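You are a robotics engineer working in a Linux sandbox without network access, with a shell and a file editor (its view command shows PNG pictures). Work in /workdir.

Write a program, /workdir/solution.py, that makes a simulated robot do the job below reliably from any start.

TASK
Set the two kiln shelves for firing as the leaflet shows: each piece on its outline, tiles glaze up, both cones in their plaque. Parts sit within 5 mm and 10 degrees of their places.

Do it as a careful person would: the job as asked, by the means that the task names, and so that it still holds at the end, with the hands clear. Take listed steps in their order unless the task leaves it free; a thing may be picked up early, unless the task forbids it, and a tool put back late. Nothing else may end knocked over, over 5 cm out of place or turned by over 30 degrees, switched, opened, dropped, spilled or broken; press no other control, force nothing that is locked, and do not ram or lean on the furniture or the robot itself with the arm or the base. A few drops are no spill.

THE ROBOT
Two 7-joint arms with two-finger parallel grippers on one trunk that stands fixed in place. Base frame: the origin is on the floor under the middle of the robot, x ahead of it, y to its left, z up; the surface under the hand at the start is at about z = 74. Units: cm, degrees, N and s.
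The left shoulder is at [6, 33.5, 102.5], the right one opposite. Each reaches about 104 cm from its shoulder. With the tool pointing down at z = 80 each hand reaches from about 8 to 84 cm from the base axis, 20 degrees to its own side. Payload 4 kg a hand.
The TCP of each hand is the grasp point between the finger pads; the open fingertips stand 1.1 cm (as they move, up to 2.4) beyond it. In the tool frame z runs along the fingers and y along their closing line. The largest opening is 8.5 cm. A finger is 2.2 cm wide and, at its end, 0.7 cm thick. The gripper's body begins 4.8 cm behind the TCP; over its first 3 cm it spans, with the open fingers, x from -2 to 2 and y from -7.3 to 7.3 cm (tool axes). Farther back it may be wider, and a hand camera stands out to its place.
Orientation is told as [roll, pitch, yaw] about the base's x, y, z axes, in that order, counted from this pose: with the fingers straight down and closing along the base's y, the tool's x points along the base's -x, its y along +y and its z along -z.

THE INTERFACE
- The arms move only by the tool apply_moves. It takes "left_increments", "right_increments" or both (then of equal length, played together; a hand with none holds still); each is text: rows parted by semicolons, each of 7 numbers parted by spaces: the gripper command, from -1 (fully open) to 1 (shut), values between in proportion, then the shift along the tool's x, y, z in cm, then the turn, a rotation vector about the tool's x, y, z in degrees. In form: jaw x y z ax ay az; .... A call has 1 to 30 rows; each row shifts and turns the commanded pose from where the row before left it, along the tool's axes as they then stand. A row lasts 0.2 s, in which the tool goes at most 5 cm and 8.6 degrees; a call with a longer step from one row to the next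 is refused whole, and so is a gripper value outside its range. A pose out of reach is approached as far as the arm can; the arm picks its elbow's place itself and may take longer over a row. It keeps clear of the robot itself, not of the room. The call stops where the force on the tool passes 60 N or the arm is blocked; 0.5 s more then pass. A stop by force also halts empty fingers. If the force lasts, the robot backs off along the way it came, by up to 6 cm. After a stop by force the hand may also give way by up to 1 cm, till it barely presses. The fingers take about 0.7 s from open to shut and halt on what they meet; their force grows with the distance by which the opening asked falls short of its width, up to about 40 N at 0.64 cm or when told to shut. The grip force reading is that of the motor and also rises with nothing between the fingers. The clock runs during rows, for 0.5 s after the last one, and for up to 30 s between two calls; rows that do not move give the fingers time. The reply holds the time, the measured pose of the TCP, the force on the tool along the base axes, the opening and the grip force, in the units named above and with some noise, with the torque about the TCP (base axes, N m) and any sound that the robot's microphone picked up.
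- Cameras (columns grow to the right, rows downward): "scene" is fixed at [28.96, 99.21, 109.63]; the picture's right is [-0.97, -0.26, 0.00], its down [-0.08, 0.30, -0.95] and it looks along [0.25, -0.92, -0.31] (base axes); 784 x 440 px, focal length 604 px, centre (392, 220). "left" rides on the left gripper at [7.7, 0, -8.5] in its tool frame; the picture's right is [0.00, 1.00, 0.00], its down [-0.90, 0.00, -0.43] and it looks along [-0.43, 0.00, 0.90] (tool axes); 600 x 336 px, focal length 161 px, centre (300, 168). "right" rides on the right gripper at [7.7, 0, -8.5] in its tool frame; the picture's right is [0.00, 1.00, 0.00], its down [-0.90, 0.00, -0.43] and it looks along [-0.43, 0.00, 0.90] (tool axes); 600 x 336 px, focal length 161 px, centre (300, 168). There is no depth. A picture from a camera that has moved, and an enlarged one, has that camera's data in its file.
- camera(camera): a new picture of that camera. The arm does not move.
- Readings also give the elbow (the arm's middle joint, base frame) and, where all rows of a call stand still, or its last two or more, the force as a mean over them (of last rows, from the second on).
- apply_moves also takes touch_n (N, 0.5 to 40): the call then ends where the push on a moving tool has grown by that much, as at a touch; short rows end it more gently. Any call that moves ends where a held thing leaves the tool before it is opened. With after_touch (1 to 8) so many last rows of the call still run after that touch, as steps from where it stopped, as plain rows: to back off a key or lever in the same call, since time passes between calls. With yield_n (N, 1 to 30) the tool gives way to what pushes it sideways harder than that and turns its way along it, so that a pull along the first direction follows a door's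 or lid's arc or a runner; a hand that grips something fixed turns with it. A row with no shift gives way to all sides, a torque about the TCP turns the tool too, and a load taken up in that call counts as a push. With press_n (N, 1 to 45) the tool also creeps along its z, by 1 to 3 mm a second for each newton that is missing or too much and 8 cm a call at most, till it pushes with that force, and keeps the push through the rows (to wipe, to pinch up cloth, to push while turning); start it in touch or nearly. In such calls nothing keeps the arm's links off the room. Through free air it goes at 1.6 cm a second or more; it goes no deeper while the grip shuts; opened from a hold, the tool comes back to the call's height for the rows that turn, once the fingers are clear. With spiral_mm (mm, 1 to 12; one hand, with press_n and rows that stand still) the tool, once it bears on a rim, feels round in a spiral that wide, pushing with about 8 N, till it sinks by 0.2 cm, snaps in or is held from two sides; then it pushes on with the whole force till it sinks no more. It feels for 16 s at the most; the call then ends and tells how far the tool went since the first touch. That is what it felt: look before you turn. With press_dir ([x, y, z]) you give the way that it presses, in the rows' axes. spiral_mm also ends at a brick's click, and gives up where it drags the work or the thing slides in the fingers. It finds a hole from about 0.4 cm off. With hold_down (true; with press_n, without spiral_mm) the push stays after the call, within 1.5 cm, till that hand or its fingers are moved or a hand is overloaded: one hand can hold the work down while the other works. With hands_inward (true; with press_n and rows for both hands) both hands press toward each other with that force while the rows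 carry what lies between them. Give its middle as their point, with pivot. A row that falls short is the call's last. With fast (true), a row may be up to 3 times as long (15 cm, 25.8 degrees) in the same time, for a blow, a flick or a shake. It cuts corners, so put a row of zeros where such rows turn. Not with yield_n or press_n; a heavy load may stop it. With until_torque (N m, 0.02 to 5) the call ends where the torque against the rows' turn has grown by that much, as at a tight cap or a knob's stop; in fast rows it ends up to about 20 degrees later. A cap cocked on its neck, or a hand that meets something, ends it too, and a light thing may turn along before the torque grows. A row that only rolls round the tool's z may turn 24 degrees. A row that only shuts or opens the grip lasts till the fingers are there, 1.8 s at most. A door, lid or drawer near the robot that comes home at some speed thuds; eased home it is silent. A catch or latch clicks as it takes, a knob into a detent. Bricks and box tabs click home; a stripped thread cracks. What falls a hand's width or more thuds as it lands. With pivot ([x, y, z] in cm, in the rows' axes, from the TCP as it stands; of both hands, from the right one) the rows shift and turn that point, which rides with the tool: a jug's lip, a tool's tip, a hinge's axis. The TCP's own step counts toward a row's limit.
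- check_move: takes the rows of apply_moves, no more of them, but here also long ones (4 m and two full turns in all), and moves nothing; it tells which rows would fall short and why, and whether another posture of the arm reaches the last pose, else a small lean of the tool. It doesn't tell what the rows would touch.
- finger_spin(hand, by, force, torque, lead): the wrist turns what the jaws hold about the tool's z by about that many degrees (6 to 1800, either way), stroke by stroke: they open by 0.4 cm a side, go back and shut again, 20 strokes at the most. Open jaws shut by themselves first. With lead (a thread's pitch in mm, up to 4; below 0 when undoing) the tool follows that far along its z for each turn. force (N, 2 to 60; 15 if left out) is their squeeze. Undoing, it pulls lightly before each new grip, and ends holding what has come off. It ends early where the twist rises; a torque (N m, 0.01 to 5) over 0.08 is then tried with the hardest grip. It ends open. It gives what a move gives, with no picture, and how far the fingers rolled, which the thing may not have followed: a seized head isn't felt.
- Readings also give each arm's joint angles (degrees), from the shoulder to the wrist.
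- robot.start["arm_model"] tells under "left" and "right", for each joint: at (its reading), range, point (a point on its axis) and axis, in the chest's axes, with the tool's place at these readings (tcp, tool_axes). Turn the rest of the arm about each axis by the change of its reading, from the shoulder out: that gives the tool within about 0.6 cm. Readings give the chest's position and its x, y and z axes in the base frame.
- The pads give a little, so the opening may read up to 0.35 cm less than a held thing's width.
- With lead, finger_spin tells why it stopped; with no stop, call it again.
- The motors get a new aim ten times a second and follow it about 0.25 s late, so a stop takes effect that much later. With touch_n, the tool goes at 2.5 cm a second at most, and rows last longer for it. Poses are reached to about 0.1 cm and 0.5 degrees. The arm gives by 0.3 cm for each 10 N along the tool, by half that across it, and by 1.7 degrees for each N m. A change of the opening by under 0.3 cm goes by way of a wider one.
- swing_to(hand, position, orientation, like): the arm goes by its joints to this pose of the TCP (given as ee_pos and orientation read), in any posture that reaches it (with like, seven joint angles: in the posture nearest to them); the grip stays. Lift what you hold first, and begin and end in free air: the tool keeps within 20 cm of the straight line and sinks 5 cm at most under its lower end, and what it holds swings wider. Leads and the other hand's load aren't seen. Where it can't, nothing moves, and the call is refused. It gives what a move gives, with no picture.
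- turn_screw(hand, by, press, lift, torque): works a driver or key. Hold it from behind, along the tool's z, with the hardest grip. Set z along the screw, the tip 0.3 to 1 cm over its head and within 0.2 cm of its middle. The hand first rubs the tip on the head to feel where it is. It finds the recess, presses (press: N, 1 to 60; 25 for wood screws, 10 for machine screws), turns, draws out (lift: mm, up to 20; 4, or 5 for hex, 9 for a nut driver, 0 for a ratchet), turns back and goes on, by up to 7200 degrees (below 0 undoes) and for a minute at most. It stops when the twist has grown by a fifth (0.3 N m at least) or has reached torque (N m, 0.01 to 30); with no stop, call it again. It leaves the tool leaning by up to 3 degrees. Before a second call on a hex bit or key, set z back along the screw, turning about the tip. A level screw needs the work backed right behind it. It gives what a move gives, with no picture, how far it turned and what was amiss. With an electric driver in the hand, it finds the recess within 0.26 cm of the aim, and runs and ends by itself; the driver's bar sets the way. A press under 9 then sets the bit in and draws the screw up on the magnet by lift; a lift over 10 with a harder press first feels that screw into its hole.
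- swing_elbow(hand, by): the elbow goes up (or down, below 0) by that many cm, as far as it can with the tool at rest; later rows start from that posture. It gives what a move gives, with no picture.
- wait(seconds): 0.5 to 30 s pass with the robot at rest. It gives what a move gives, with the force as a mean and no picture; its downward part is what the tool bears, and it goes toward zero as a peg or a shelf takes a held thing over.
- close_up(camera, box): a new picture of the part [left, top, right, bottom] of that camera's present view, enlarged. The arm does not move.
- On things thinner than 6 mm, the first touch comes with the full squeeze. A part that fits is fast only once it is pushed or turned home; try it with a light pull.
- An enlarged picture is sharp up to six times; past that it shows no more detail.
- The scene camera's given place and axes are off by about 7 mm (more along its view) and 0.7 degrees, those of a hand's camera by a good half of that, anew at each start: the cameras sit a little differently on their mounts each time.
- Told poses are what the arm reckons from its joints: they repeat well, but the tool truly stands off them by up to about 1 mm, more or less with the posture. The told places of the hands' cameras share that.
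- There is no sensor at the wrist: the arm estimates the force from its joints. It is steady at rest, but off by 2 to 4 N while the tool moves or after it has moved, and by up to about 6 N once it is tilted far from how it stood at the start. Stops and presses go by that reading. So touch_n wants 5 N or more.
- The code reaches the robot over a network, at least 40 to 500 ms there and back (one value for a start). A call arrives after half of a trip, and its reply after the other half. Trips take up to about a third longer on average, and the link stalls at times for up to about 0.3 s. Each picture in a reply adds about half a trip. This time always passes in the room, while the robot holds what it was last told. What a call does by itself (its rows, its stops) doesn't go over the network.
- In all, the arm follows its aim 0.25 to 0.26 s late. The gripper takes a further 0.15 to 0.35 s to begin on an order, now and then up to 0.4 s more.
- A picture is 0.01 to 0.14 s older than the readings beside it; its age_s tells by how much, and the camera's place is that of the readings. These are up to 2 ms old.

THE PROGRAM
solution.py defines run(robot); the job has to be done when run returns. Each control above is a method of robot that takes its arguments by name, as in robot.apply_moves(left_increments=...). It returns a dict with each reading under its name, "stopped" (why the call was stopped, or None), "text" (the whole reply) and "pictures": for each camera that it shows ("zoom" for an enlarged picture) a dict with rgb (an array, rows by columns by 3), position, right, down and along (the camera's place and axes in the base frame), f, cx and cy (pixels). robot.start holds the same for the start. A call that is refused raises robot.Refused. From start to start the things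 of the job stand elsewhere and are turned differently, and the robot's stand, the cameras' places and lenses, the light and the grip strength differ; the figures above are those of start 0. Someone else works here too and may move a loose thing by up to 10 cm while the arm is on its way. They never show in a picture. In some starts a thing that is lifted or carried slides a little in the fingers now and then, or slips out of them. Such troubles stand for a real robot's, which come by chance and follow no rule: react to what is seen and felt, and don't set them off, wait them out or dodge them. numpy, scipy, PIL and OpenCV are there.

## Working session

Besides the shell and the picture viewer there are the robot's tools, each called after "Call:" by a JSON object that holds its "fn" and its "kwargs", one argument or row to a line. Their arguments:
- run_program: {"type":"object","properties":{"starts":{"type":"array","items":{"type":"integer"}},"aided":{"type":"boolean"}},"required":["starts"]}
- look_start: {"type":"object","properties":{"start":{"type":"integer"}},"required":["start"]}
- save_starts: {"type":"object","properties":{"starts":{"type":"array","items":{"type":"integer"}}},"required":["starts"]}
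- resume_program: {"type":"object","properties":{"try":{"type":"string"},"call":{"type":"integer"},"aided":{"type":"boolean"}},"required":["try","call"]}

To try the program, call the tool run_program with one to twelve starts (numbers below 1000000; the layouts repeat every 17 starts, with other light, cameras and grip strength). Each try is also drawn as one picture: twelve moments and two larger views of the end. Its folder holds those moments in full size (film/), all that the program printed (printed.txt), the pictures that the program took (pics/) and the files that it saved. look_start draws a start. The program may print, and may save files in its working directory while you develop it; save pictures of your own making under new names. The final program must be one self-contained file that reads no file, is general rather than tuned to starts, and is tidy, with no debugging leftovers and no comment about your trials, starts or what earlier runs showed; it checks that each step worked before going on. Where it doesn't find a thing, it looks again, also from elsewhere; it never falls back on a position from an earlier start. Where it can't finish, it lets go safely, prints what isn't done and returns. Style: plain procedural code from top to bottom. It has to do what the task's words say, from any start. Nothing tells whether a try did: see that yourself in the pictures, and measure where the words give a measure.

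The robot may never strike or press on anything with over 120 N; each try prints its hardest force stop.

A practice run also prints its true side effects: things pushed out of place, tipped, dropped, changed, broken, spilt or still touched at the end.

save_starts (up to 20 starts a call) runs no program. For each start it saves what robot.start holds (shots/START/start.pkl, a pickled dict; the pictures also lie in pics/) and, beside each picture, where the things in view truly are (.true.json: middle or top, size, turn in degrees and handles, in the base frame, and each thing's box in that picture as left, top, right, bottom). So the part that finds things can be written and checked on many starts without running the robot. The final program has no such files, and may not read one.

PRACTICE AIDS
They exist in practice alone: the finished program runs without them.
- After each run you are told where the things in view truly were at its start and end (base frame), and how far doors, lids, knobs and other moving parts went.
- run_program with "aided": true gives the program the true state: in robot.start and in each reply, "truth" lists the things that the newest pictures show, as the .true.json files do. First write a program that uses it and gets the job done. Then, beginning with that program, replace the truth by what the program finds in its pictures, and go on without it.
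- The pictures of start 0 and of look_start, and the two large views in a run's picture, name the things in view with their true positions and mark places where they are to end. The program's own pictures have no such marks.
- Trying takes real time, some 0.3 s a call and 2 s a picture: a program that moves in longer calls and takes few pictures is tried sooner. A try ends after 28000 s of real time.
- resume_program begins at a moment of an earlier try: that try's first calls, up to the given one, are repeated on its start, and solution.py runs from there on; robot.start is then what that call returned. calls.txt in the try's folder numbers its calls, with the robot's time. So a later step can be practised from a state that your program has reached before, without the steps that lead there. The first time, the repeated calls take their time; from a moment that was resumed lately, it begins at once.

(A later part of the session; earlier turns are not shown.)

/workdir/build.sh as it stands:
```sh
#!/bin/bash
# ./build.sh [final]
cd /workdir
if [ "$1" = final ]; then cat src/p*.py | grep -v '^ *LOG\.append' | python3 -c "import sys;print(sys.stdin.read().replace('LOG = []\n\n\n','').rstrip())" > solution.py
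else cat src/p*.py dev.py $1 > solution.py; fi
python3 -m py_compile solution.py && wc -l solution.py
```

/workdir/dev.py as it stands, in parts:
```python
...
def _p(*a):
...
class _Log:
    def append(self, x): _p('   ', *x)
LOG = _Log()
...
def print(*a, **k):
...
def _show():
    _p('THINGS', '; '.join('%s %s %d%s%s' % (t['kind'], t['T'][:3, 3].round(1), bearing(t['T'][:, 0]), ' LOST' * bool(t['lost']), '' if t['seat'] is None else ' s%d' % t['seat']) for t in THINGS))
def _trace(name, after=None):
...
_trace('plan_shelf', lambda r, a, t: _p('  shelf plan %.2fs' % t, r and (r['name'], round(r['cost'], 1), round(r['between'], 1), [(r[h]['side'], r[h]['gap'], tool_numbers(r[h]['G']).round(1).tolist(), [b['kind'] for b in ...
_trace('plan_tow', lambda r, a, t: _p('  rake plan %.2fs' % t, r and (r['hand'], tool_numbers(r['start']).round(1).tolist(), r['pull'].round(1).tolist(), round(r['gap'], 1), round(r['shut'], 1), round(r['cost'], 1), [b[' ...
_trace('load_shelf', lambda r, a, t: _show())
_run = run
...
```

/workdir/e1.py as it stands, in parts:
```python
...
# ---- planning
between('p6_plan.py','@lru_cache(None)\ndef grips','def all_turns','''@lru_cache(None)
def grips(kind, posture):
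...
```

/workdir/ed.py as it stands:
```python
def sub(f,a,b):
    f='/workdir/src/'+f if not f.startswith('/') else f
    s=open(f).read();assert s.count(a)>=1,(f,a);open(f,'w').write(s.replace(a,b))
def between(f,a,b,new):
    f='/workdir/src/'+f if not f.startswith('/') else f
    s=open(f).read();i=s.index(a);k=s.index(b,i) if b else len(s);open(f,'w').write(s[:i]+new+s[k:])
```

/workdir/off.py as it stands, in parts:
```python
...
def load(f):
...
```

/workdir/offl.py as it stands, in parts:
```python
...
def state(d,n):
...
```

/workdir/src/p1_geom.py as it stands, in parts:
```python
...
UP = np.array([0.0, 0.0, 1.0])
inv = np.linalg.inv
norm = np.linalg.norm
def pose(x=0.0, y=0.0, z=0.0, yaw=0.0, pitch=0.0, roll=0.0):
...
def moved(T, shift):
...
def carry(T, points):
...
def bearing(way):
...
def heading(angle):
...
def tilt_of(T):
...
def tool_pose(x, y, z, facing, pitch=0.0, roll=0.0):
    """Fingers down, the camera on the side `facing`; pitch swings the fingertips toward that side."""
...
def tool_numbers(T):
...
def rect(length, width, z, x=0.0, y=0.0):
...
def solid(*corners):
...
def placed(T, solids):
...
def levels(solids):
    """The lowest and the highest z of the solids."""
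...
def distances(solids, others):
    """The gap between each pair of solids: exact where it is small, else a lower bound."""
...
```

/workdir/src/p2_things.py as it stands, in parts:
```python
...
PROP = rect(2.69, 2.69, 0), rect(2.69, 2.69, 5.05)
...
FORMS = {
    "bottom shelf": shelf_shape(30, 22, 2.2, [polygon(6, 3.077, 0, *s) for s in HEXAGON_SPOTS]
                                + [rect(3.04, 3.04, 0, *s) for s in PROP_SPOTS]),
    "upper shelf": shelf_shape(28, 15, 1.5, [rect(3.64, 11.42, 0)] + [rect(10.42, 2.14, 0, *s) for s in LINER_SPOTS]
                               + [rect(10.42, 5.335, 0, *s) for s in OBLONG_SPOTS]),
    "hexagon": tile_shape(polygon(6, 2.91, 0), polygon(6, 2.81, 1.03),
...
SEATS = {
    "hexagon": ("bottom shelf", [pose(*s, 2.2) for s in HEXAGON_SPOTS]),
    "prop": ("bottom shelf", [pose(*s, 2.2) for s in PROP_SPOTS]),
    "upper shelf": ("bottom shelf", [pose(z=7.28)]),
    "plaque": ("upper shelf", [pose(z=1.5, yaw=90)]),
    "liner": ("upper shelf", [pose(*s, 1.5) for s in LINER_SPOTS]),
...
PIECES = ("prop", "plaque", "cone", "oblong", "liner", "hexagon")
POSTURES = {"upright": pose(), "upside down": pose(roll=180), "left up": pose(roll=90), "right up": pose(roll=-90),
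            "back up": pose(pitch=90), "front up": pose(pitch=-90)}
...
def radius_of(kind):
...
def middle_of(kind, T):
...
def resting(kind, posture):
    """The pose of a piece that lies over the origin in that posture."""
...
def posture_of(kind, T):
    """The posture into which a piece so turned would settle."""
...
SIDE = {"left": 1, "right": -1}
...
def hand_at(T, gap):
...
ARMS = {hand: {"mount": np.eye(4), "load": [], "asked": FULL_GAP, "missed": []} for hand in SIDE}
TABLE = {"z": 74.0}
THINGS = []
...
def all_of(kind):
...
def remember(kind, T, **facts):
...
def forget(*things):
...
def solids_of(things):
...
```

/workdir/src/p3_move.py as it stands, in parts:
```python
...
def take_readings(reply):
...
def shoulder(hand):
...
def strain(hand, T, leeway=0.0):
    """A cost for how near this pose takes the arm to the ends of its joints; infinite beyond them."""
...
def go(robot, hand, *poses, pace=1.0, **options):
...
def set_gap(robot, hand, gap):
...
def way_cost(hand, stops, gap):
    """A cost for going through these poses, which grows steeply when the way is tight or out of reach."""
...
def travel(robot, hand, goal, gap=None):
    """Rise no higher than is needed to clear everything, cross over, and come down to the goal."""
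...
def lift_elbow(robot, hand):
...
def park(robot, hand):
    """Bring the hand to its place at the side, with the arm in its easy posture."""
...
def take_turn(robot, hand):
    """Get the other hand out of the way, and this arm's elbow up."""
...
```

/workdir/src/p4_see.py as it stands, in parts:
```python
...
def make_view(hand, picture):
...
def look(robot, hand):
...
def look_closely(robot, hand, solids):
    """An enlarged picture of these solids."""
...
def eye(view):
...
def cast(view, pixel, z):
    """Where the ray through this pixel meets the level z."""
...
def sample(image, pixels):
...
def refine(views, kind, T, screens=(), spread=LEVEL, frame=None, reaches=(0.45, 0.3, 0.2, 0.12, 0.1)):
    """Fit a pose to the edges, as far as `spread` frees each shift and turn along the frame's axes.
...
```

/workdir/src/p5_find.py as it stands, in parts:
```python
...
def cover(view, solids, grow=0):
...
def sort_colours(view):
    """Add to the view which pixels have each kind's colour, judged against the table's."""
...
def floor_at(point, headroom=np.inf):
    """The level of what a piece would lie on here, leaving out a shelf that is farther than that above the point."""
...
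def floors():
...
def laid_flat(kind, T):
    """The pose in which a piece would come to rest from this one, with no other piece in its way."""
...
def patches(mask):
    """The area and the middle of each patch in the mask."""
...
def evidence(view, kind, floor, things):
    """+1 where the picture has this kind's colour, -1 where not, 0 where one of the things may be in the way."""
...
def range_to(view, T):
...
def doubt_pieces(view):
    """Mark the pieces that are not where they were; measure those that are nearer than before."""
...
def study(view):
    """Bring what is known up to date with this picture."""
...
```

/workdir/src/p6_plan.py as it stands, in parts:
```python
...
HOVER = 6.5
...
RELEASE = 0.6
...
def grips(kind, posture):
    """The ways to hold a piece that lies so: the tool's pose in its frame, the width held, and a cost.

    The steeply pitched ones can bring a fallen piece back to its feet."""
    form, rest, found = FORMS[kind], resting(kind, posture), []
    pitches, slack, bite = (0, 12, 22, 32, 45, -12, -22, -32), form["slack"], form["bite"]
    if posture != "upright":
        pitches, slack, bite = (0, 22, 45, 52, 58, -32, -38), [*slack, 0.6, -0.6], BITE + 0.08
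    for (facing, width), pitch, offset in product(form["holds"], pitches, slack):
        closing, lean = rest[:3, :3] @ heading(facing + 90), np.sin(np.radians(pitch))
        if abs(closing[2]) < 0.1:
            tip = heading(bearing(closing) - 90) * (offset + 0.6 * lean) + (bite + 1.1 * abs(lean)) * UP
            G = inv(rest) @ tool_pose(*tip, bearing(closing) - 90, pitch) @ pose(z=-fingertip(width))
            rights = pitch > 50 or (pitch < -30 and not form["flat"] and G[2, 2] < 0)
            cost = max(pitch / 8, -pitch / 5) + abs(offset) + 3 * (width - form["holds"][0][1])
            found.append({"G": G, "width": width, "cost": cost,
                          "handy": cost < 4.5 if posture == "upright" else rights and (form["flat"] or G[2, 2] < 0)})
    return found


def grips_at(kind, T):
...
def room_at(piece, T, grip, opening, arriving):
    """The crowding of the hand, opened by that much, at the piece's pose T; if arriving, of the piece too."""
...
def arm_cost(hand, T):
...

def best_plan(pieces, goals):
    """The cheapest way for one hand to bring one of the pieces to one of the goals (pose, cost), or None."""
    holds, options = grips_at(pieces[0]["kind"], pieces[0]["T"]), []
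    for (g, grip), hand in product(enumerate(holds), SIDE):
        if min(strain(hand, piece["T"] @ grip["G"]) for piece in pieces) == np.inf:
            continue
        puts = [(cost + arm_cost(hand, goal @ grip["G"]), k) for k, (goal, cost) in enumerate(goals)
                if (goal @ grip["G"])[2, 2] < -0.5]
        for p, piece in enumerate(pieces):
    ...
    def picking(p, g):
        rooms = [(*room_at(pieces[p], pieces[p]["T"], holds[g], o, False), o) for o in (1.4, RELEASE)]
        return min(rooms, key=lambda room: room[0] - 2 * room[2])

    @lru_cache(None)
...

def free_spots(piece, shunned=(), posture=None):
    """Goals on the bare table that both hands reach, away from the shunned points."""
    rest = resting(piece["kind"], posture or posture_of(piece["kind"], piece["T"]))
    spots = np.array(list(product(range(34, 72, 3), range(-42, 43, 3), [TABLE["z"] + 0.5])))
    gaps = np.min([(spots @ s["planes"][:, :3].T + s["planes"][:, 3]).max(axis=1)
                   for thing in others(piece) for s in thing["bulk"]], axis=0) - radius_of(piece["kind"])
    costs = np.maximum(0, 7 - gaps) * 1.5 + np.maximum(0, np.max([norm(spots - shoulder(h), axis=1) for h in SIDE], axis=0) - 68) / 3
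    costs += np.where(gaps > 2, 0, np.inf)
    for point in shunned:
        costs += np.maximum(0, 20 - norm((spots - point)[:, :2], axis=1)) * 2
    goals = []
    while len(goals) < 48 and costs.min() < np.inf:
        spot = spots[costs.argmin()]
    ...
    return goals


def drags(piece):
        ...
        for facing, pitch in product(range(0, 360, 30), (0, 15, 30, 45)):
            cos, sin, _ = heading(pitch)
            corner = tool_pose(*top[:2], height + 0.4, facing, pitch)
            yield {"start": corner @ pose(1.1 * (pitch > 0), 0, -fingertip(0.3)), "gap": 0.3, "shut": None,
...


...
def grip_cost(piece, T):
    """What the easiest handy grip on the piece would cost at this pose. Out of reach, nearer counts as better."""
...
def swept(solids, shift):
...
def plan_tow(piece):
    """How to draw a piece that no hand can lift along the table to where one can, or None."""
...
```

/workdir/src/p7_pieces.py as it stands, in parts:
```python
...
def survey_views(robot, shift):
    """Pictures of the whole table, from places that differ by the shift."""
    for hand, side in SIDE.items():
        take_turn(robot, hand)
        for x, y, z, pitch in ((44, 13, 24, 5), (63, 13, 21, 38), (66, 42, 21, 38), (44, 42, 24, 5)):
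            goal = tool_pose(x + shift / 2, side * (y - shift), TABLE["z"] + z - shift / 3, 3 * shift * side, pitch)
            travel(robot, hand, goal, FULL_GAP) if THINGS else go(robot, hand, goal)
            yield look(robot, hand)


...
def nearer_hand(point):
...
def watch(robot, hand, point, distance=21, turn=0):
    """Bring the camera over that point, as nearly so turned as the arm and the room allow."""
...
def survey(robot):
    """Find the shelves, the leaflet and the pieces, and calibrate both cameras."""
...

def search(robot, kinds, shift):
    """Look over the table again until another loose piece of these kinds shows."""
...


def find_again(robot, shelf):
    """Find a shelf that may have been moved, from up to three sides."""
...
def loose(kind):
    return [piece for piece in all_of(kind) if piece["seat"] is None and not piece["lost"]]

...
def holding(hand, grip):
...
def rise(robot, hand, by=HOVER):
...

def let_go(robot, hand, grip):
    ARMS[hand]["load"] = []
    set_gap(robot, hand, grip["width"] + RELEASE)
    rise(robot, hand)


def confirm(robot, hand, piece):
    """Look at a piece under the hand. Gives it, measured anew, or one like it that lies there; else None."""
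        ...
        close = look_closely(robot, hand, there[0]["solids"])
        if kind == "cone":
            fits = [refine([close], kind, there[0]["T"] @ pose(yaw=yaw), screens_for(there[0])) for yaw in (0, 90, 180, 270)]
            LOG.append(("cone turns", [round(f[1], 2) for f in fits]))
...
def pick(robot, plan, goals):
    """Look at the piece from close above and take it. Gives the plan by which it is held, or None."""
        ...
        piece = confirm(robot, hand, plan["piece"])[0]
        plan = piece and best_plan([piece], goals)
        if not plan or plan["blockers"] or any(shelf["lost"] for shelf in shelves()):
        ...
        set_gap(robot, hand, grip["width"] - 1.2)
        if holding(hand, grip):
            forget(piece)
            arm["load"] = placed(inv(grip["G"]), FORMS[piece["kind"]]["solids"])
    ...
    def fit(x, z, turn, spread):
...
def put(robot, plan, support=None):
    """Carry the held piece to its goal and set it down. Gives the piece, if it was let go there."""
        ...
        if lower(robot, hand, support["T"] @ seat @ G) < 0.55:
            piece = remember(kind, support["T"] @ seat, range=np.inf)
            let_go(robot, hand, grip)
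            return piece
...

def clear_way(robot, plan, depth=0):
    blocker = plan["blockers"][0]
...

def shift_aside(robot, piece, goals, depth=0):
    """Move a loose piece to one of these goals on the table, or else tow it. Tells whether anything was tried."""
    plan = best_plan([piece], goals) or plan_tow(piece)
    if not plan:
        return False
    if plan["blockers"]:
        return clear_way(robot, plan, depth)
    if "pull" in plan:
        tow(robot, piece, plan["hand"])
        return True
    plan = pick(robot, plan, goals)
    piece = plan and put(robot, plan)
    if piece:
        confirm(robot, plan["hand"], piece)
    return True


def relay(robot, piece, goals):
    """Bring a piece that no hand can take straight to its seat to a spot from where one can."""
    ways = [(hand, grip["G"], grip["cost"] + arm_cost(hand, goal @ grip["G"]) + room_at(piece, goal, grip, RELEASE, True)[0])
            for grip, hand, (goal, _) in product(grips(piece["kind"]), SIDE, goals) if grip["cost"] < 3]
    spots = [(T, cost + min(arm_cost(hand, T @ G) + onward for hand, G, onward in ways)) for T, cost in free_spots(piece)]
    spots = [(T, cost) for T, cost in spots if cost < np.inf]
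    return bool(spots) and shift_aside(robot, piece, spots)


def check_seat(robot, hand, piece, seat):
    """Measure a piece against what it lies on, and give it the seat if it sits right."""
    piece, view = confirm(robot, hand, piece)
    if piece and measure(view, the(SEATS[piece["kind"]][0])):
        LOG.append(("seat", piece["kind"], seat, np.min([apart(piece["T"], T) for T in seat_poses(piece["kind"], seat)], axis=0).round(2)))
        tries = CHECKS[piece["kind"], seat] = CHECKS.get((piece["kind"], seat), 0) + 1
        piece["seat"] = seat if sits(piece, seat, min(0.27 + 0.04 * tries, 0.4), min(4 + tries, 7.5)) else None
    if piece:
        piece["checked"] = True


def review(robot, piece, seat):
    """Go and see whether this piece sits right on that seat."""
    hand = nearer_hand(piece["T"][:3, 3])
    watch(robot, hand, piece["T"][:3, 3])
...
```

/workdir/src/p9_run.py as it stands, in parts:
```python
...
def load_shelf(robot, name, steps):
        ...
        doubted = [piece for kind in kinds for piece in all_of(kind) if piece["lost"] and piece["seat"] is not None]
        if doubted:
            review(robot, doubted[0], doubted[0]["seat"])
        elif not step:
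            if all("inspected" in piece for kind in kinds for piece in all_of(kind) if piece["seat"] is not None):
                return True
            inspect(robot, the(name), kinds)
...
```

```bash
cd /workdir; cat > src/p5_stray.py <<'EOF'
# ---------------------------------------------------------------- finding a piece that has fallen and may lie any way up

def missing(kind):
    return sum(not piece["lost"] for piece in all_of(kind)) < len(SEATS[kind][1])


def colours_of(kind):
    """The colour of a piece's top, and that of the rest of it: tiles are of the plaque's clay."""
    return kind, "plaque" if FORMS[kind]["glazed"] else kind


def stray_spots(view, kind):
    """Where the picture has this kind's colours and nothing known accounts for them; the likeliest first."""
    known, spots = [t for t in THINGS if not t["lost"]], []
    coloured = np.any([evidence(view, colour, TABLE["z"], known) > 0 for colour in colours_of(kind)], axis=0)
    for area, pixel in patches(coloured & ~cover(view, solids_of(t for t in known if t["kind"] in PIECES), 2)):
        hits = [cast(view, pixel, floor + 0.7) for floor in sorted(floors(), reverse=True)]
        spot = next((hit for hit in hits if floor_at(hit) > hit[2] - 1), hits[-1])
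        if area > 25 and range_to(view, pose(*spot)) < 55 and 20 < spot[0] < 102 and abs(spot[1]) < 68:
            spots.append((area / max(cover(view, placed(pose(*spot), FORMS[kind]["solids"])).sum(), 1), spot))
    return [spot for size, spot in sorted(spots, key=lambda s: -s[0]) if 0.2 < size < 4]


@lru_cache(None)
def skin(kind):
    """Points spread over a piece, and outward normals as long as the area that each point stands for."""
    points, normals, chance = [], [], np.random.default_rng(0)
    for hull in (ConvexHull(s["corners"]) for s in FORMS[kind]["solids"]):
        for corners, plane in zip(hull.points[hull.simplices], hull.equations):
            area = norm(np.cross(*(corners[1:] - corners[0]))) / 2
            count = int(400 * area / hull.area) + 1
            points.append(chance.dirichlet((1, 1, 1), count) @ corners)
            normals += [plane[:3] * area / count] * count
    return np.vstack(points), np.array(normals)


def likeness(views, kind, poses):
    """For each pose, the share of a piece's area that shows the right colour, less the share that shows a wrong one."""
    points, normals = skin(kind)
    total = 0
    for view in views:
        P = inv(eye(view)) @ poses
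        turn = P[:, :3, :3].transpose(0, 2, 1)
        local = points @ turn + P[:, None, :3, 3]
        area = np.maximum(0, -(normals @ turn * local).sum(axis=2)) / norm(local, axis=2)
        signs = sample(view["signs"], view["centre"] + view["f"] * local[..., :2] / np.maximum(local[..., 2:], 1))
        total += (area * np.where(points[:, 2] > 0.72, signs[..., 0], signs[..., 1])).sum(axis=1)
    return 3 * total / len(views) / norm(normals, axis=1).sum()


def climb(views, kind, spot):
    """Poses near the spot that suit the colours in all the views, the best first; each is improved by random steps."""
    centre, chance = pose(*middle_of(kind, pose())), np.random.default_rng(0)
    poses = np.array([pose(*spot, yaw) @ turn for turn, yaw in product(POSTURES.values(), range(0, 360, 36))])
    for size in np.geomspace(1.5, 0.08, 50):
        steps = np.tile(np.eye(4), (8, len(poses), 1, 1))
        turns = chance.normal(0, 14 * size, (7 * len(poses), 3)) * [1, *[2.5 / radius_of(kind)] * 2]
        steps[1:, :, :3, :3] = Rotation.from_rotvec(turns, degrees=True).as_matrix().reshape(7, -1, 3, 3)
        steps[1:, :, :3, 3] = chance.normal(0, 0.7 * size, (7, len(poses), 3))
        scores = likeness(views, kind, (poses @ steps).reshape(-1, 4, 4) @ inv(centre)).reshape(8, -1)
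        poses = (poses @ steps)[scores.argmax(axis=0), np.arange(len(poses))]
    return poses[np.argsort(-scores.max(axis=0))] @ inv(centre)


def fit_stray(views, closes, kind, spot):
    """The pose of a piece of this kind near the spot, and whether it rests flat; None if there is no such piece."""
    known, fits = [t for t in THINGS if not t["lost"]], []
    screens = solids_of(t for t in known if levels(t["solids"])[1] > spot[2] + 1)
    for view in views:
        signs = np.dstack([evidence(view, colour, spot[2] - 0.7, known) for colour in colours_of(kind)])
        view["signs"] = cv2.GaussianBlur(np.maximum(signs, signs[..., ::-1] - 1), (0, 0), 1)
    for T in climb(views, kind, spot)[:12]:
        free = refine(closes, kind, T, screens, (1, 1, 1, 10, 10, 10), pose(*middle_of(kind, T)))
        for (P, share), flat in ((free, False), (refine(closes, kind, laid_flat(kind, free[0]), screens), True)):
            fits.append((P, flat, share, likeness(views, kind, P[None])[0]))
    T, flat, share, like = max(fits, key=lambda fit: 0.08 * fit[1] + fit[2] + fit[3])
    LOG.append(("stray", kind, middle_of(kind, T).round(2), posture_of(kind, T), round(tilt_of(T)), flat, round(share, 2), round(like, 2)))
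    if share < 0.45 or like < 0.3:
        return None
    if kind == "prop" and T[:3, 2] @ np.r_[T[:2, 3] / norm(T[:2, 3]) / 3, -1] > 0:
        # A prop is alike at both ends; the upper or else the nearer one counts as its head.
        T = T @ pose(z=PROP[1][0, 2], roll=180)
    return T, flat


EOF
python3 - <<'EOF'
from ed import *
# p6
sub('p6_plan.py','''            rights = pitch > 50 or (pitch < -30 and not form["flat"] and G[2, 2] < 0)
''','''            rights = pitch == 45 if form["flat"] else not -30 < pitch < 50 and G[2, 2] < 0
''')
sub('p6_plan.py','''            found.append({"G": G, "width": width, "cost": cost,
                          "handy": cost < 4.5 if posture == "upright" else rights and (form["flat"] or G[2, 2] < 0)})''',
'''            found.append({"G": G, "width": width, "cost": cost, "handy": cost < 4.5 if posture == "upright" else rights})''')
sub('p6_plan.py','''            cos, sin, _ = heading(pitch)
            corner''','''            corner''')
sub('p6_plan.py','''def best_plan(pieces, goals):''','''def room_to_pick(piece, grip):
    """The crowding of the hand that takes this piece, its blockers, and by how much the fingers had best open."""
    rooms = [(*room_at(piece, piece["T"], grip, opening, False), opening) for opening in (1.4, RELEASE)]
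    return min(rooms, key=lambda room: room[0] - 2 * room[2])


def best_plan(pieces, goals):''')
sub('p6_plan.py','''        rooms = [(*room_at(pieces[p], pieces[p]["T"], holds[g], o, False), o) for o in (1.4, RELEASE)]
        return min(rooms, key=lambda room: room[0] - 2 * room[2])
''','''        return room_to_pick(pieces[p], holds[g])
''')
sub('p6_plan.py','''def free_spots(piece''','''def meeting(giver, given, taken):
    """The pose over the table in which both hands hold a piece by these grips, leaning alike toward each other."""
    a, b, T = given["G"][:3, 2], taken["G"][:3, 2], np.eye(4)
    up, left = -(a + b) / norm(a + b), SIDE[giver] * (b - a) / norm(b - a)
    T[:3, :3] = np.cross(left, up), left, up
    return moved(T, [52, 0, TABLE["z"] + 22] - carry(T, given["G"][:3, 3]))


def plan_handover(piece):
    """The cheapest way for one hand to lift a piece that lies upside down and pass it to the other, or None."""
    kind, options = piece["kind"], []
    for giver, taker in (("left", "right"), ("right", "left")) if posture_of(kind, piece["T"]) == "upside down" else ():
        for given, taken in product(grips_at(kind, piece["T"]), grips(kind, "upright")):
            if given["G"][:3, 2] @ taken["G"][:3, 2] > -0.3:
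                T = meeting(giver, given, taken)
                cost = (given["cost"] + taken["cost"] + arm_cost(giver, piece["T"] @ given["G"])
                        + strain(giver, T @ given["G"]) + strain(taker, T @ taken["G"]) - 20 * (T @ given["G"])[2, 2])
                options += [(cost, giver, taker, given, taken)] * (cost < np.inf)
    best, least = None, np.inf
    for cost, giver, taker, given, taken in sorted(options, key=lambda option: option[0]):
        if cost >= least:
            break
        hands = [swept(hand_at(g["G"], g["width"] + 0.5), -HOVER * g["G"][:3, 2]) for g in (given, taken)]
        cost += np.interp(distances(*hands).min(), (0.25, 0.3, 1.5), (np.inf, 10, 0))
        near, blockers, opening = room_to_pick(piece, given) if cost < least else (0, [], 0)
        if cost + near < least:
            least = cost + near
            best = {"hand": giver, "piece": piece, "grip": given, "opening": opening, "taker": taker, "taken": taken,
                    "blockers": blockers, "cost": least, "sites": [piece["T"][:3, 3]]}
    return best


def plan_move(piece, goals):
    return best_plan([piece], goals) or plan_handover(piece)


def free_spots(piece''')
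# p7
sub('p7_pieces.py','''        take_turn(robot, hand)
        for x, y, z, pitch in ((44, 13, 24, 5), (63, 13, 21, 38), (66, 42, 21, 38), (44, 42, 24, 5)):
''','''        for x, y, z, pitch in ((44, 13, 24, 5), (63, 13, 21, 38), (66, 42, 21, 38), (44, 42, 24, 5)):
            take_turn(robot, hand)
''')
between('p7_pieces.py','def search(','def find_again(','''def examine(robot, kind, spot):
    """Look at a spot from three sides. If a piece of this kind lies there, any way up, remember it and tell so."""
    hand, views, closes = nearer_hand(spot), [], []
    for side in (90, 180, 270):
        watch(robot, hand, spot + 9 * heading(bearing(spot - shoulder(hand)) + side))
        views.append(sort_colours(look(robot, hand)))
        closes.append(look_closely(robot, hand, [solid(rect(14, 14, 0) + spot, spot + UP)]))
    found = fit_stray(views, closes, kind, spot)
    if found:
        T, flat = found
        forget(*(t for t in THINGS if t["kind"] in PIECES and norm(middle_of(t["kind"], t["T"]) - middle_of(kind, T)) < 0.9))
        forget(*[t for t in all_of(kind) if t["lost"]][:1])
        remember(kind, T, range=21, astray=not flat or tilt_of(T) > 1)
    return bool(found)


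def search(robot, kinds, shift):
    """Look over the table again until one more piece of these kinds is known."""
    def count():
        return sum(not piece["lost"] for kind in kinds for piece in all_of(kind))

    known = count()
    for view in survey_views(robot, shift):
        study(view)
        if count() > known or any(examine(robot, kind, spot) for kind in filter(missing, kinds)
                                  for spot in stray_spots(view, kind)[:2]):
            return


def recover(robot, kind, near):
    """Find a piece that has fallen or been pushed to somewhere near this point."""
    hand = nearer_hand(near)
    watch(robot, hand, near, 27)
    view = sort_colours(look(robot, hand))
    doubt_pieces(view)
    any(examine(robot, kind, spot) for spot in sorted(stray_spots(view, kind)[:3], key=lambda spot: norm(spot - near)))
    study(view)
    if missing(kind):
        search(robot, [kind], 0)


''')
sub('p7_pieces.py','''if piece["seat"] is None and not piece["lost"]]''','''if piece["seat"] is None and not piece["lost"] and not piece["astray"]]''')
sub('p7_pieces.py','''        if kind == "cone":
            fits''','''        if kind == "cone" and not there[0]["astray"]:
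            fits''')
sub('p7_pieces.py','''plan = piece and best_plan([piece], goals)''','''plan = piece and plan_move(piece, goals)''')
sub('p7_pieces.py','''    let_go(robot, hand, grip)
    return None


def pose_in_hand''','''    let_go(robot, hand, grip)
    forget(piece)
    recover(robot, piece["kind"], piece["T"][:3, 3])
    return None


def pose_in_hand''')
sub('p7_pieces.py','''            piece = remember(kind, support["T"] @ seat, range=np.inf)
''','''            piece = remember(kind, support["T"] @ seat, range=np.inf, astray=tilt_of(seat) > 5)
''')
between('p7_pieces.py','''    if holding(hand, grip):
        set_aside_held''','def clear_way(','''    set_aside_held(robot, hand, grip, plan["piece"])


def set_aside_held(robot, hand, grip, piece):
    """Put what the hand holds down on the bare table, the way up that it lay; if it has slipped out, look for it."""
    kind, near = piece["kind"], (piece["T"] + ARMS[hand]["at"])[:3, 3] / 2
    if holding(hand, grip):
        goals = [(T, cost + arm_cost(hand, T @ grip["G"]) + room_at(piece, T, grip, RELEASE, True)[0])
                 for T, cost in [*free_spots(piece), (piece["T"], 15)]]
        goal = min(goals, key=lambda goal: goal[1])[0]
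        travel(robot, hand, moved(goal @ grip["G"], 2 * UP))
        go(robot, hand, goal @ grip["G"], touch_n=8)
        near = goal[:3, 3]
    if not holding(hand, grip):
        print(f"The {kind} slipped out of the fingers; looking for it.")
    let_go(robot, hand, grip)
    recover(robot, kind, np.r_[near[:2], TABLE["z"]])


def hand_over(robot, plan):
    """Pass the held piece to the other hand, which takes it from its upper side and sets it on the table."""
    giver, taker, given, taken, piece = (plan[key] for key in ("hand", "taker", "grip", "taken", "piece"))
    kind, G = piece["kind"], None
    if travel(robot, giver, meeting(giver, given, taken) @ given["G"]) and holding(giver, given):
        T = pose_in_hand(look_closely(robot, giver, placed(ARMS[giver]["at"], ARMS[giver]["load"])), kind, given["G"])
        G = None if T is None else T @ taken["G"]
    if G is not None:
        lift_elbow(robot, taker)
        before = G @ pose(z=-HOVER)
        if travel(robot, taker, moved(before, [0, 8 * SIDE[taker], 0]), taken["width"] + 1) \\
                and go(robot, taker, before, before) and go(robot, taker, G, G, touch_n=8):
            set_gap(robot, taker, taken["width"] - 1.2)
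        if holding(taker, taken):
            ARMS[taker]["load"], ARMS[giver]["load"] = placed(inv(taken["G"]), FORMS[kind]["solids"]), []
            giver, taker, given, taken = taker, giver, taken, given
            piece = {**piece, "T": pose(*middle_of(kind, piece["T"])[:2], TABLE["z"] + 1)}
        set_gap(robot, taker, taken["width"] + 1)
        back = ARMS[taker]["aim"] @ pose(z=-HOVER)
        go(robot, taker, back, moved(back, [0, 8 * SIDE[taker], 0]), pace=0.5)
        park(robot, taker)
    set_aside_held(robot, giver, given, piece)


def tow(robot, piece, hand):
    """Look at the piece, set the fingers down on it or round it, and draw it along the table."""
    watch(robot, hand, piece["T"][:3, 3])
    piece = confirm(robot, hand, piece)[0]
    plan = piece and plan_tow(piece)
    if not plan or plan["blockers"]:
        return
    hand, start, pull = plan["hand"], plan["start"], plan["pull"]
    arm = ARMS[hand]
    take_turn(robot, hand)
    if travel(robot, hand, moved(start, HOVER * UP), plan["gap"]) and go(robot, hand, start, start, touch_n=10):
        if plan["shut"]:
            set_gap(robot, hand, plan["shut"])
            go(robot, hand, moved(start, pull), touch_n=15)
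            set_gap(robot, hand, plan["gap"])
        else:
            go(robot, hand, moved(start, -1.2 * UP), pace=0.1, touch_n=6)
            go(robot, hand, moved(arm["aim"], pull), pace=0.25, press_n=5, press_dir=(-start[2, :3]).tolist())
            arm["aim"] = arm["at"]
    rise(robot, hand)
    forget(piece)
    recover(robot, piece["kind"], plan["end"][:3, 3])


''')
between('p7_pieces.py','def shift_aside(','def check_seat(','''def shift_aside(robot, piece, goals, depth=0):
    """Move a loose piece to one of these goals on the table, or else tow it. Tells whether anything was tried."""
    plan = plan_move(piece, goals)
    if not plan or plan["blockers"]:
        plan = min(filter(None, (plan, plan_tow(piece))), key=lambda p: (len(p["blockers"]), p["cost"]), default=None)
    if not plan:
        return False
    if plan["blockers"]:
        return clear_way(robot, plan, depth)
    if "pull" in plan:
        tow(robot, piece, plan["hand"])
        return True
    plan = pick(robot, plan, goals)
    if plan and "taker" in plan:
        hand_over(robot, plan)
    elif plan:
        piece = put(robot, plan)
        if piece:
            confirm(robot, plan["hand"], piece)
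    return True


def relay(robot, piece, goals):
    """Bring a piece that no hand can take straight to its seat to a spot from where one can."""
    ways = [(hand, grip["G"], grip["cost"] + arm_cost(hand, goal @ grip["G"]) + room_at(piece, goal, grip, RELEASE, True)[0])
            for grip, hand, (goal, _) in product(grips(piece["kind"], "upright"), SIDE, goals) if grip["cost"] < 3]
    spots = [(T, cost + min(arm_cost(hand, T @ G) + onward for hand, G, onward in ways)) for T, cost in free_spots(piece)]
    spots = [(T, cost) for T, cost in spots if cost < np.inf]
    return bool(spots) and shift_aside(robot, piece, spots)


def set_right(robot, piece):
    """Put a fallen piece back on its feet, or else where that can be done. Tells whether anything was tried."""
    goals = free_spots(piece, posture="upright")
    plan = plan_move(piece, goals)
    if not plan or plan["blockers"]:
        goals = [(T, cost + min(grip_cost(piece, T), 60)) for T, cost in free_spots(piece)]
    return shift_aside(robot, piece, goals)


''')
sub('p9_run.py','''        if doubted:
            review(robot, doubted[0], doubted[0]["seat"])
''','''        if doubted:
            review(robot, doubted[0], doubted[0]["seat"])
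        elif any(piece["astray"] and set_right(robot, piece) for piece in list(THINGS)):
            continue
''')
sub('/workdir/dev.py',"round(r['shut'], 1)","r['shut']")
sub('/workdir/dev.py',"' LOST' * bool(t['lost']),","' LOST' * bool(t['lost']) + (' ASTRAY %d' % tilt_of(t['T'])) * bool(t['astray']),")
sub('/workdir/dev.py',"_trace('load_shelf'","_trace('plan_handover', lambda r, a, t: r and _p('  handover plan %.2fs' % t, r['hand'], tool_numbers(r['grip']['G']).round(1).tolist(), tool_numbers(r['taken']['G']).round(1).tolist(), round(r['cost'], 1), [b['kind'] for b in r['blockers']]))\n_trace('load_shelf'")
EOF
./build.sh
cat > t14.py <<'EOF'
from offl import *
v=state('runs/029_start36',100)
for kind in ('hexagon','liner','oblong','plaque'):
  for yaw in (0,50):
    p=remember(kind,pose(45,-55,TABLE['z'],yaw)@resting(kind,'upside down'),astray=True)
    t=time.time();r=plan_handover(p)
    if r:
        M=meeting(r['hand'],r['grip'],r['taken'])
        print(kind,round(time.time()-t,1),r['hand'],tool_numbers(M@r['grip']['G']).round(1),tool_numbers(M@r['taken']['G']).round(1),round(r['cost'],1),r['grip']['cost'],r['taken']['cost'],distances(*[hand_at(g['G'],g['width']+.5) for g in (r['grip'],r['taken'])]).min().round(2),len(r['blockers']))
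    else: print(kind,None)
    forget(p)
EOF
python3 t14.py
```

```text
2010 solution.pyTraceback (most recent call last):
  File "/workdir/t14.py", line 6, in <module>
    t=time.time();r=plan_handover(p)
                    ~~~~~~~~~~~~~^^^
  File "<string>", line 1154, in plan_handover
TypeError: can't multiply sequence by non-int of type 'numpy.bool'
```

```bash
cd /workdir; python3 - <<'EOF'
from ed import *
sub('p6_plan.py','''                options += [(cost, giver, taker, given, taken)] * (cost < np.inf)
''','''                options.append((cost, giver, taker, given, taken))
''')
EOF
python3 t14.py
```

```text
hexagon 0.3 right [ 52.    0.   96.  -36.9 -37.8  39.2] [ 51.2   3.9  96.  143.1 -37.8  39.2] 29.1 5.625 5.625 1.5 0
hexagon 0.3 right [ 52.    0.   96.  -36.9 -37.8  39.2] [ 51.2   3.9  96.  143.1 -37.8  39.2] 29.1 5.625 5.625 1.5 0
liner 0.5 right [52.   0.  96.  90.  51.5  0. ] [ 52.    4.   92.   90.  -51.5   0. ] 31.0 6.4 9.425 1.6 0
liner 0.7 right [ 52.   0.  96. -90. -53.   0.] [ 52.    5.4  92.7  90.  -53.    0. ] 30.1 10.3 2.75 2.12 0
oblong 0.3 right [52.   0.  96.  90.  51.5  0. ] [ 52.    3.5  91.8  90.  -51.5   0. ] 31.2 8.4 7.625 1.81 0
oblong 0.5 right [ 52.   0.  96. -90. -53.   0.] [ 52.    4.9  92.5  90.  -53.    0. ] 30.3 8.5 4.75 2.39 0
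plaque 0.3 right [52.   0.  96.  90.  51.5  0. ] [ 52.    3.7  91.8  90.  -51.5   0. ] 31.2 8.4 7.625 1.61 0
plaque 0.5 right [ 52.   0.  96. -90. -53.   0.] [ 52.    5.1  92.4  90.  -53.    0. ] 30.3 8.5 4.75 2.28 0
```

```bash
cd /workdir; cat > x2.py <<'EOF'
import os
_K = int(os.getcwd().split('start')[-1])
def _drop(robot, kind, pitch, spot=None, height=0.7, roll=0):
    opts = []
    for piece, grip, hand in product(loose(kind), grips(kind, 'upright'), SIDE):
        if abs(tool_numbers(grip['G'])[4] - 45) < 1 and grip['cost'] < 5.7:
            c = arm_cost(hand, piece['T'] @ grip['G'])
            if c < np.inf: opts.append((c + room_at(piece, piece['T'], grip, 1.4, False)[0], len(opts), piece, grip, hand))
    if not opts or min(opts)[0] > 25: return _p('NO DROP', kind)
    _, _, piece, grip, hand = min(opts)
    arm = ARMS[hand]; take_turn(robot, hand)
    travel(robot, hand, moved(piece['T'] @ grip['G'], HOVER * UP), grip['width'] + 1.4)
    piece = confirm(robot, hand, piece)[0]
    if not piece: return _p('NO DROP', kind)
    target = piece['T'] @ grip['G']
    go(robot, hand, moved(target, HOVER * UP), target, target, touch_n=10); set_gap(robot, hand, grip['width'] - 1.2)
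    forget(piece); arm['load'] = placed(inv(grip['G']), FORMS[kind]['solids'])
    opts = []
    for (S, c), facing in product(free_spots(piece)[::12] if spot is None else [(pose(*spot), 0)], (60, 90, 120)):
        T = tool_pose(*S[:3, 3], facing * SIDE[hand], pitch, roll)
        T = moved(T, (S[2, 3] + height - levels(hand_at(T, grip['width'] + 1) + placed(T, arm['load']))[0]) * UP)
        opts.append((c + way_cost(hand, [T, T], 5), len(opts), T))
    T = min(opts)[2]
    travel(robot, hand, T)
    arm['load'] = []; set_gap(robot, hand, grip['width'] + 1.5); rise(robot, hand)
    _p('DROPPED', kind, T[:3, 3].round(1))
    recover(robot, kind, np.r_[T[:2, 3], TABLE['z']])
    _truth(robot, kind, T[:3, 3])
    for _ in range(5):
        if not any(p['astray'] and set_right(robot, p) for p in list(THINGS)): break
    _p('RESULT', kind, 'astray', sum(p['astray'] for p in THINGS), 'missing', missing(kind))
def _truth(robot, kind, near):
    for p in all_of(kind):
        if p['astray']: _p('   EST', middle_of(kind, p['T']).round(2), round(tilt_of(p['T'])))
    tr = pickle.load(open(sorted(f for f in os.listdir('.') if f.startswith('tr'))[-1], 'rb'))
    for t in (tr if isinstance(tr, list) else sum(tr.values(), [])):
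        if t.get('tilt', 0) and t['tilt'] > 3: _p('   TRUE', t)
def _run(robot):
    take_readings(robot.start)
    for hand, arm in ARMS.items():
        arm["aim"] = arm["at"]; arm["first view"] = make_view(hand, robot.start["pictures"][hand])
    survey(robot)
    for kind in (('liner', 'cone'), ('oblong', 'prop'), ('hexagon', 'cone'), ('plaque', 'prop'))[_K % 4]:
        _drop(robot, kind, -60 if FORMS[kind]['flat'] else -35)
    for hand in SIDE: park(robot, hand)
EOF
ls runs/*/tr0*.pkl 2>/dev/null | head -2; python3 - <<'EOF'
import glob,pickle
f=sorted(glob.glob('/workdir/runs/*/tr*.pkl'))
print(len(f))
if f: t=pickle.load(open(f[-1],'rb'));print(type(t),str(t)[:900])
EOF
./build.sh x2.py
```

```text
runs/030_start36/tr001.pkl
runs/030_start36/tr002.pkl
16
<class 'list'> [{'name': 'bottom shelf', 'centre': [51.4, -5.8, 75.1], 'size': [30.0, 22.0, 2.2], 'yaw': 2.0, 'tilt': 0, 'foot_top_z': [74.0, 76.2]}, {'name': 'upper shelf', 'centre': [51.5, -5.8, 82.0], 'size': [28.0, 15.0, 1.5], 'yaw': 3.0, 'tilt': 0, 'foot_top_z': [81.3, 82.8]}, {'name': 'small hexagon', 'centre': [51.3, -2.4, 76.7], 'size': [5.9, 5.1, 1.0], 'yaw': 2.0, 'tilt': 0, 'foot_top_z': [76.2, 77.2]}, {'name': 'small hexagon', 'centre': [59.1, -0.3, 76.7], 'size': [5.9, 5.1, 1.0], 'yaw': -88.0, 'tilt': 0, 'foot_top_z': [76.2, 77.2]}, {'name': 'small hexagon', 'centre': [57.2, -5.6, 76.7], 'size': [5.9, 5.1, 1.0], 'yaw': 2.0, 'tilt': 0, 'foot_top_z': [76.2, 77.2]}, {'name': 'small hexagon', 'centre': [45.6, -6.0, 76.7], 'size': [5.9, 5.1, 1.0], 'yaw': -58.0, 'tilt': 0, 'foot_top_z': [76.2, 77.2]}, {'name': 'small hexagon', 'centre': [46.0, -12.7, 76.7], 'size': [5.9, 5.1, 1.0], 'yaw': -58.0, 
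2055 solution.py
```

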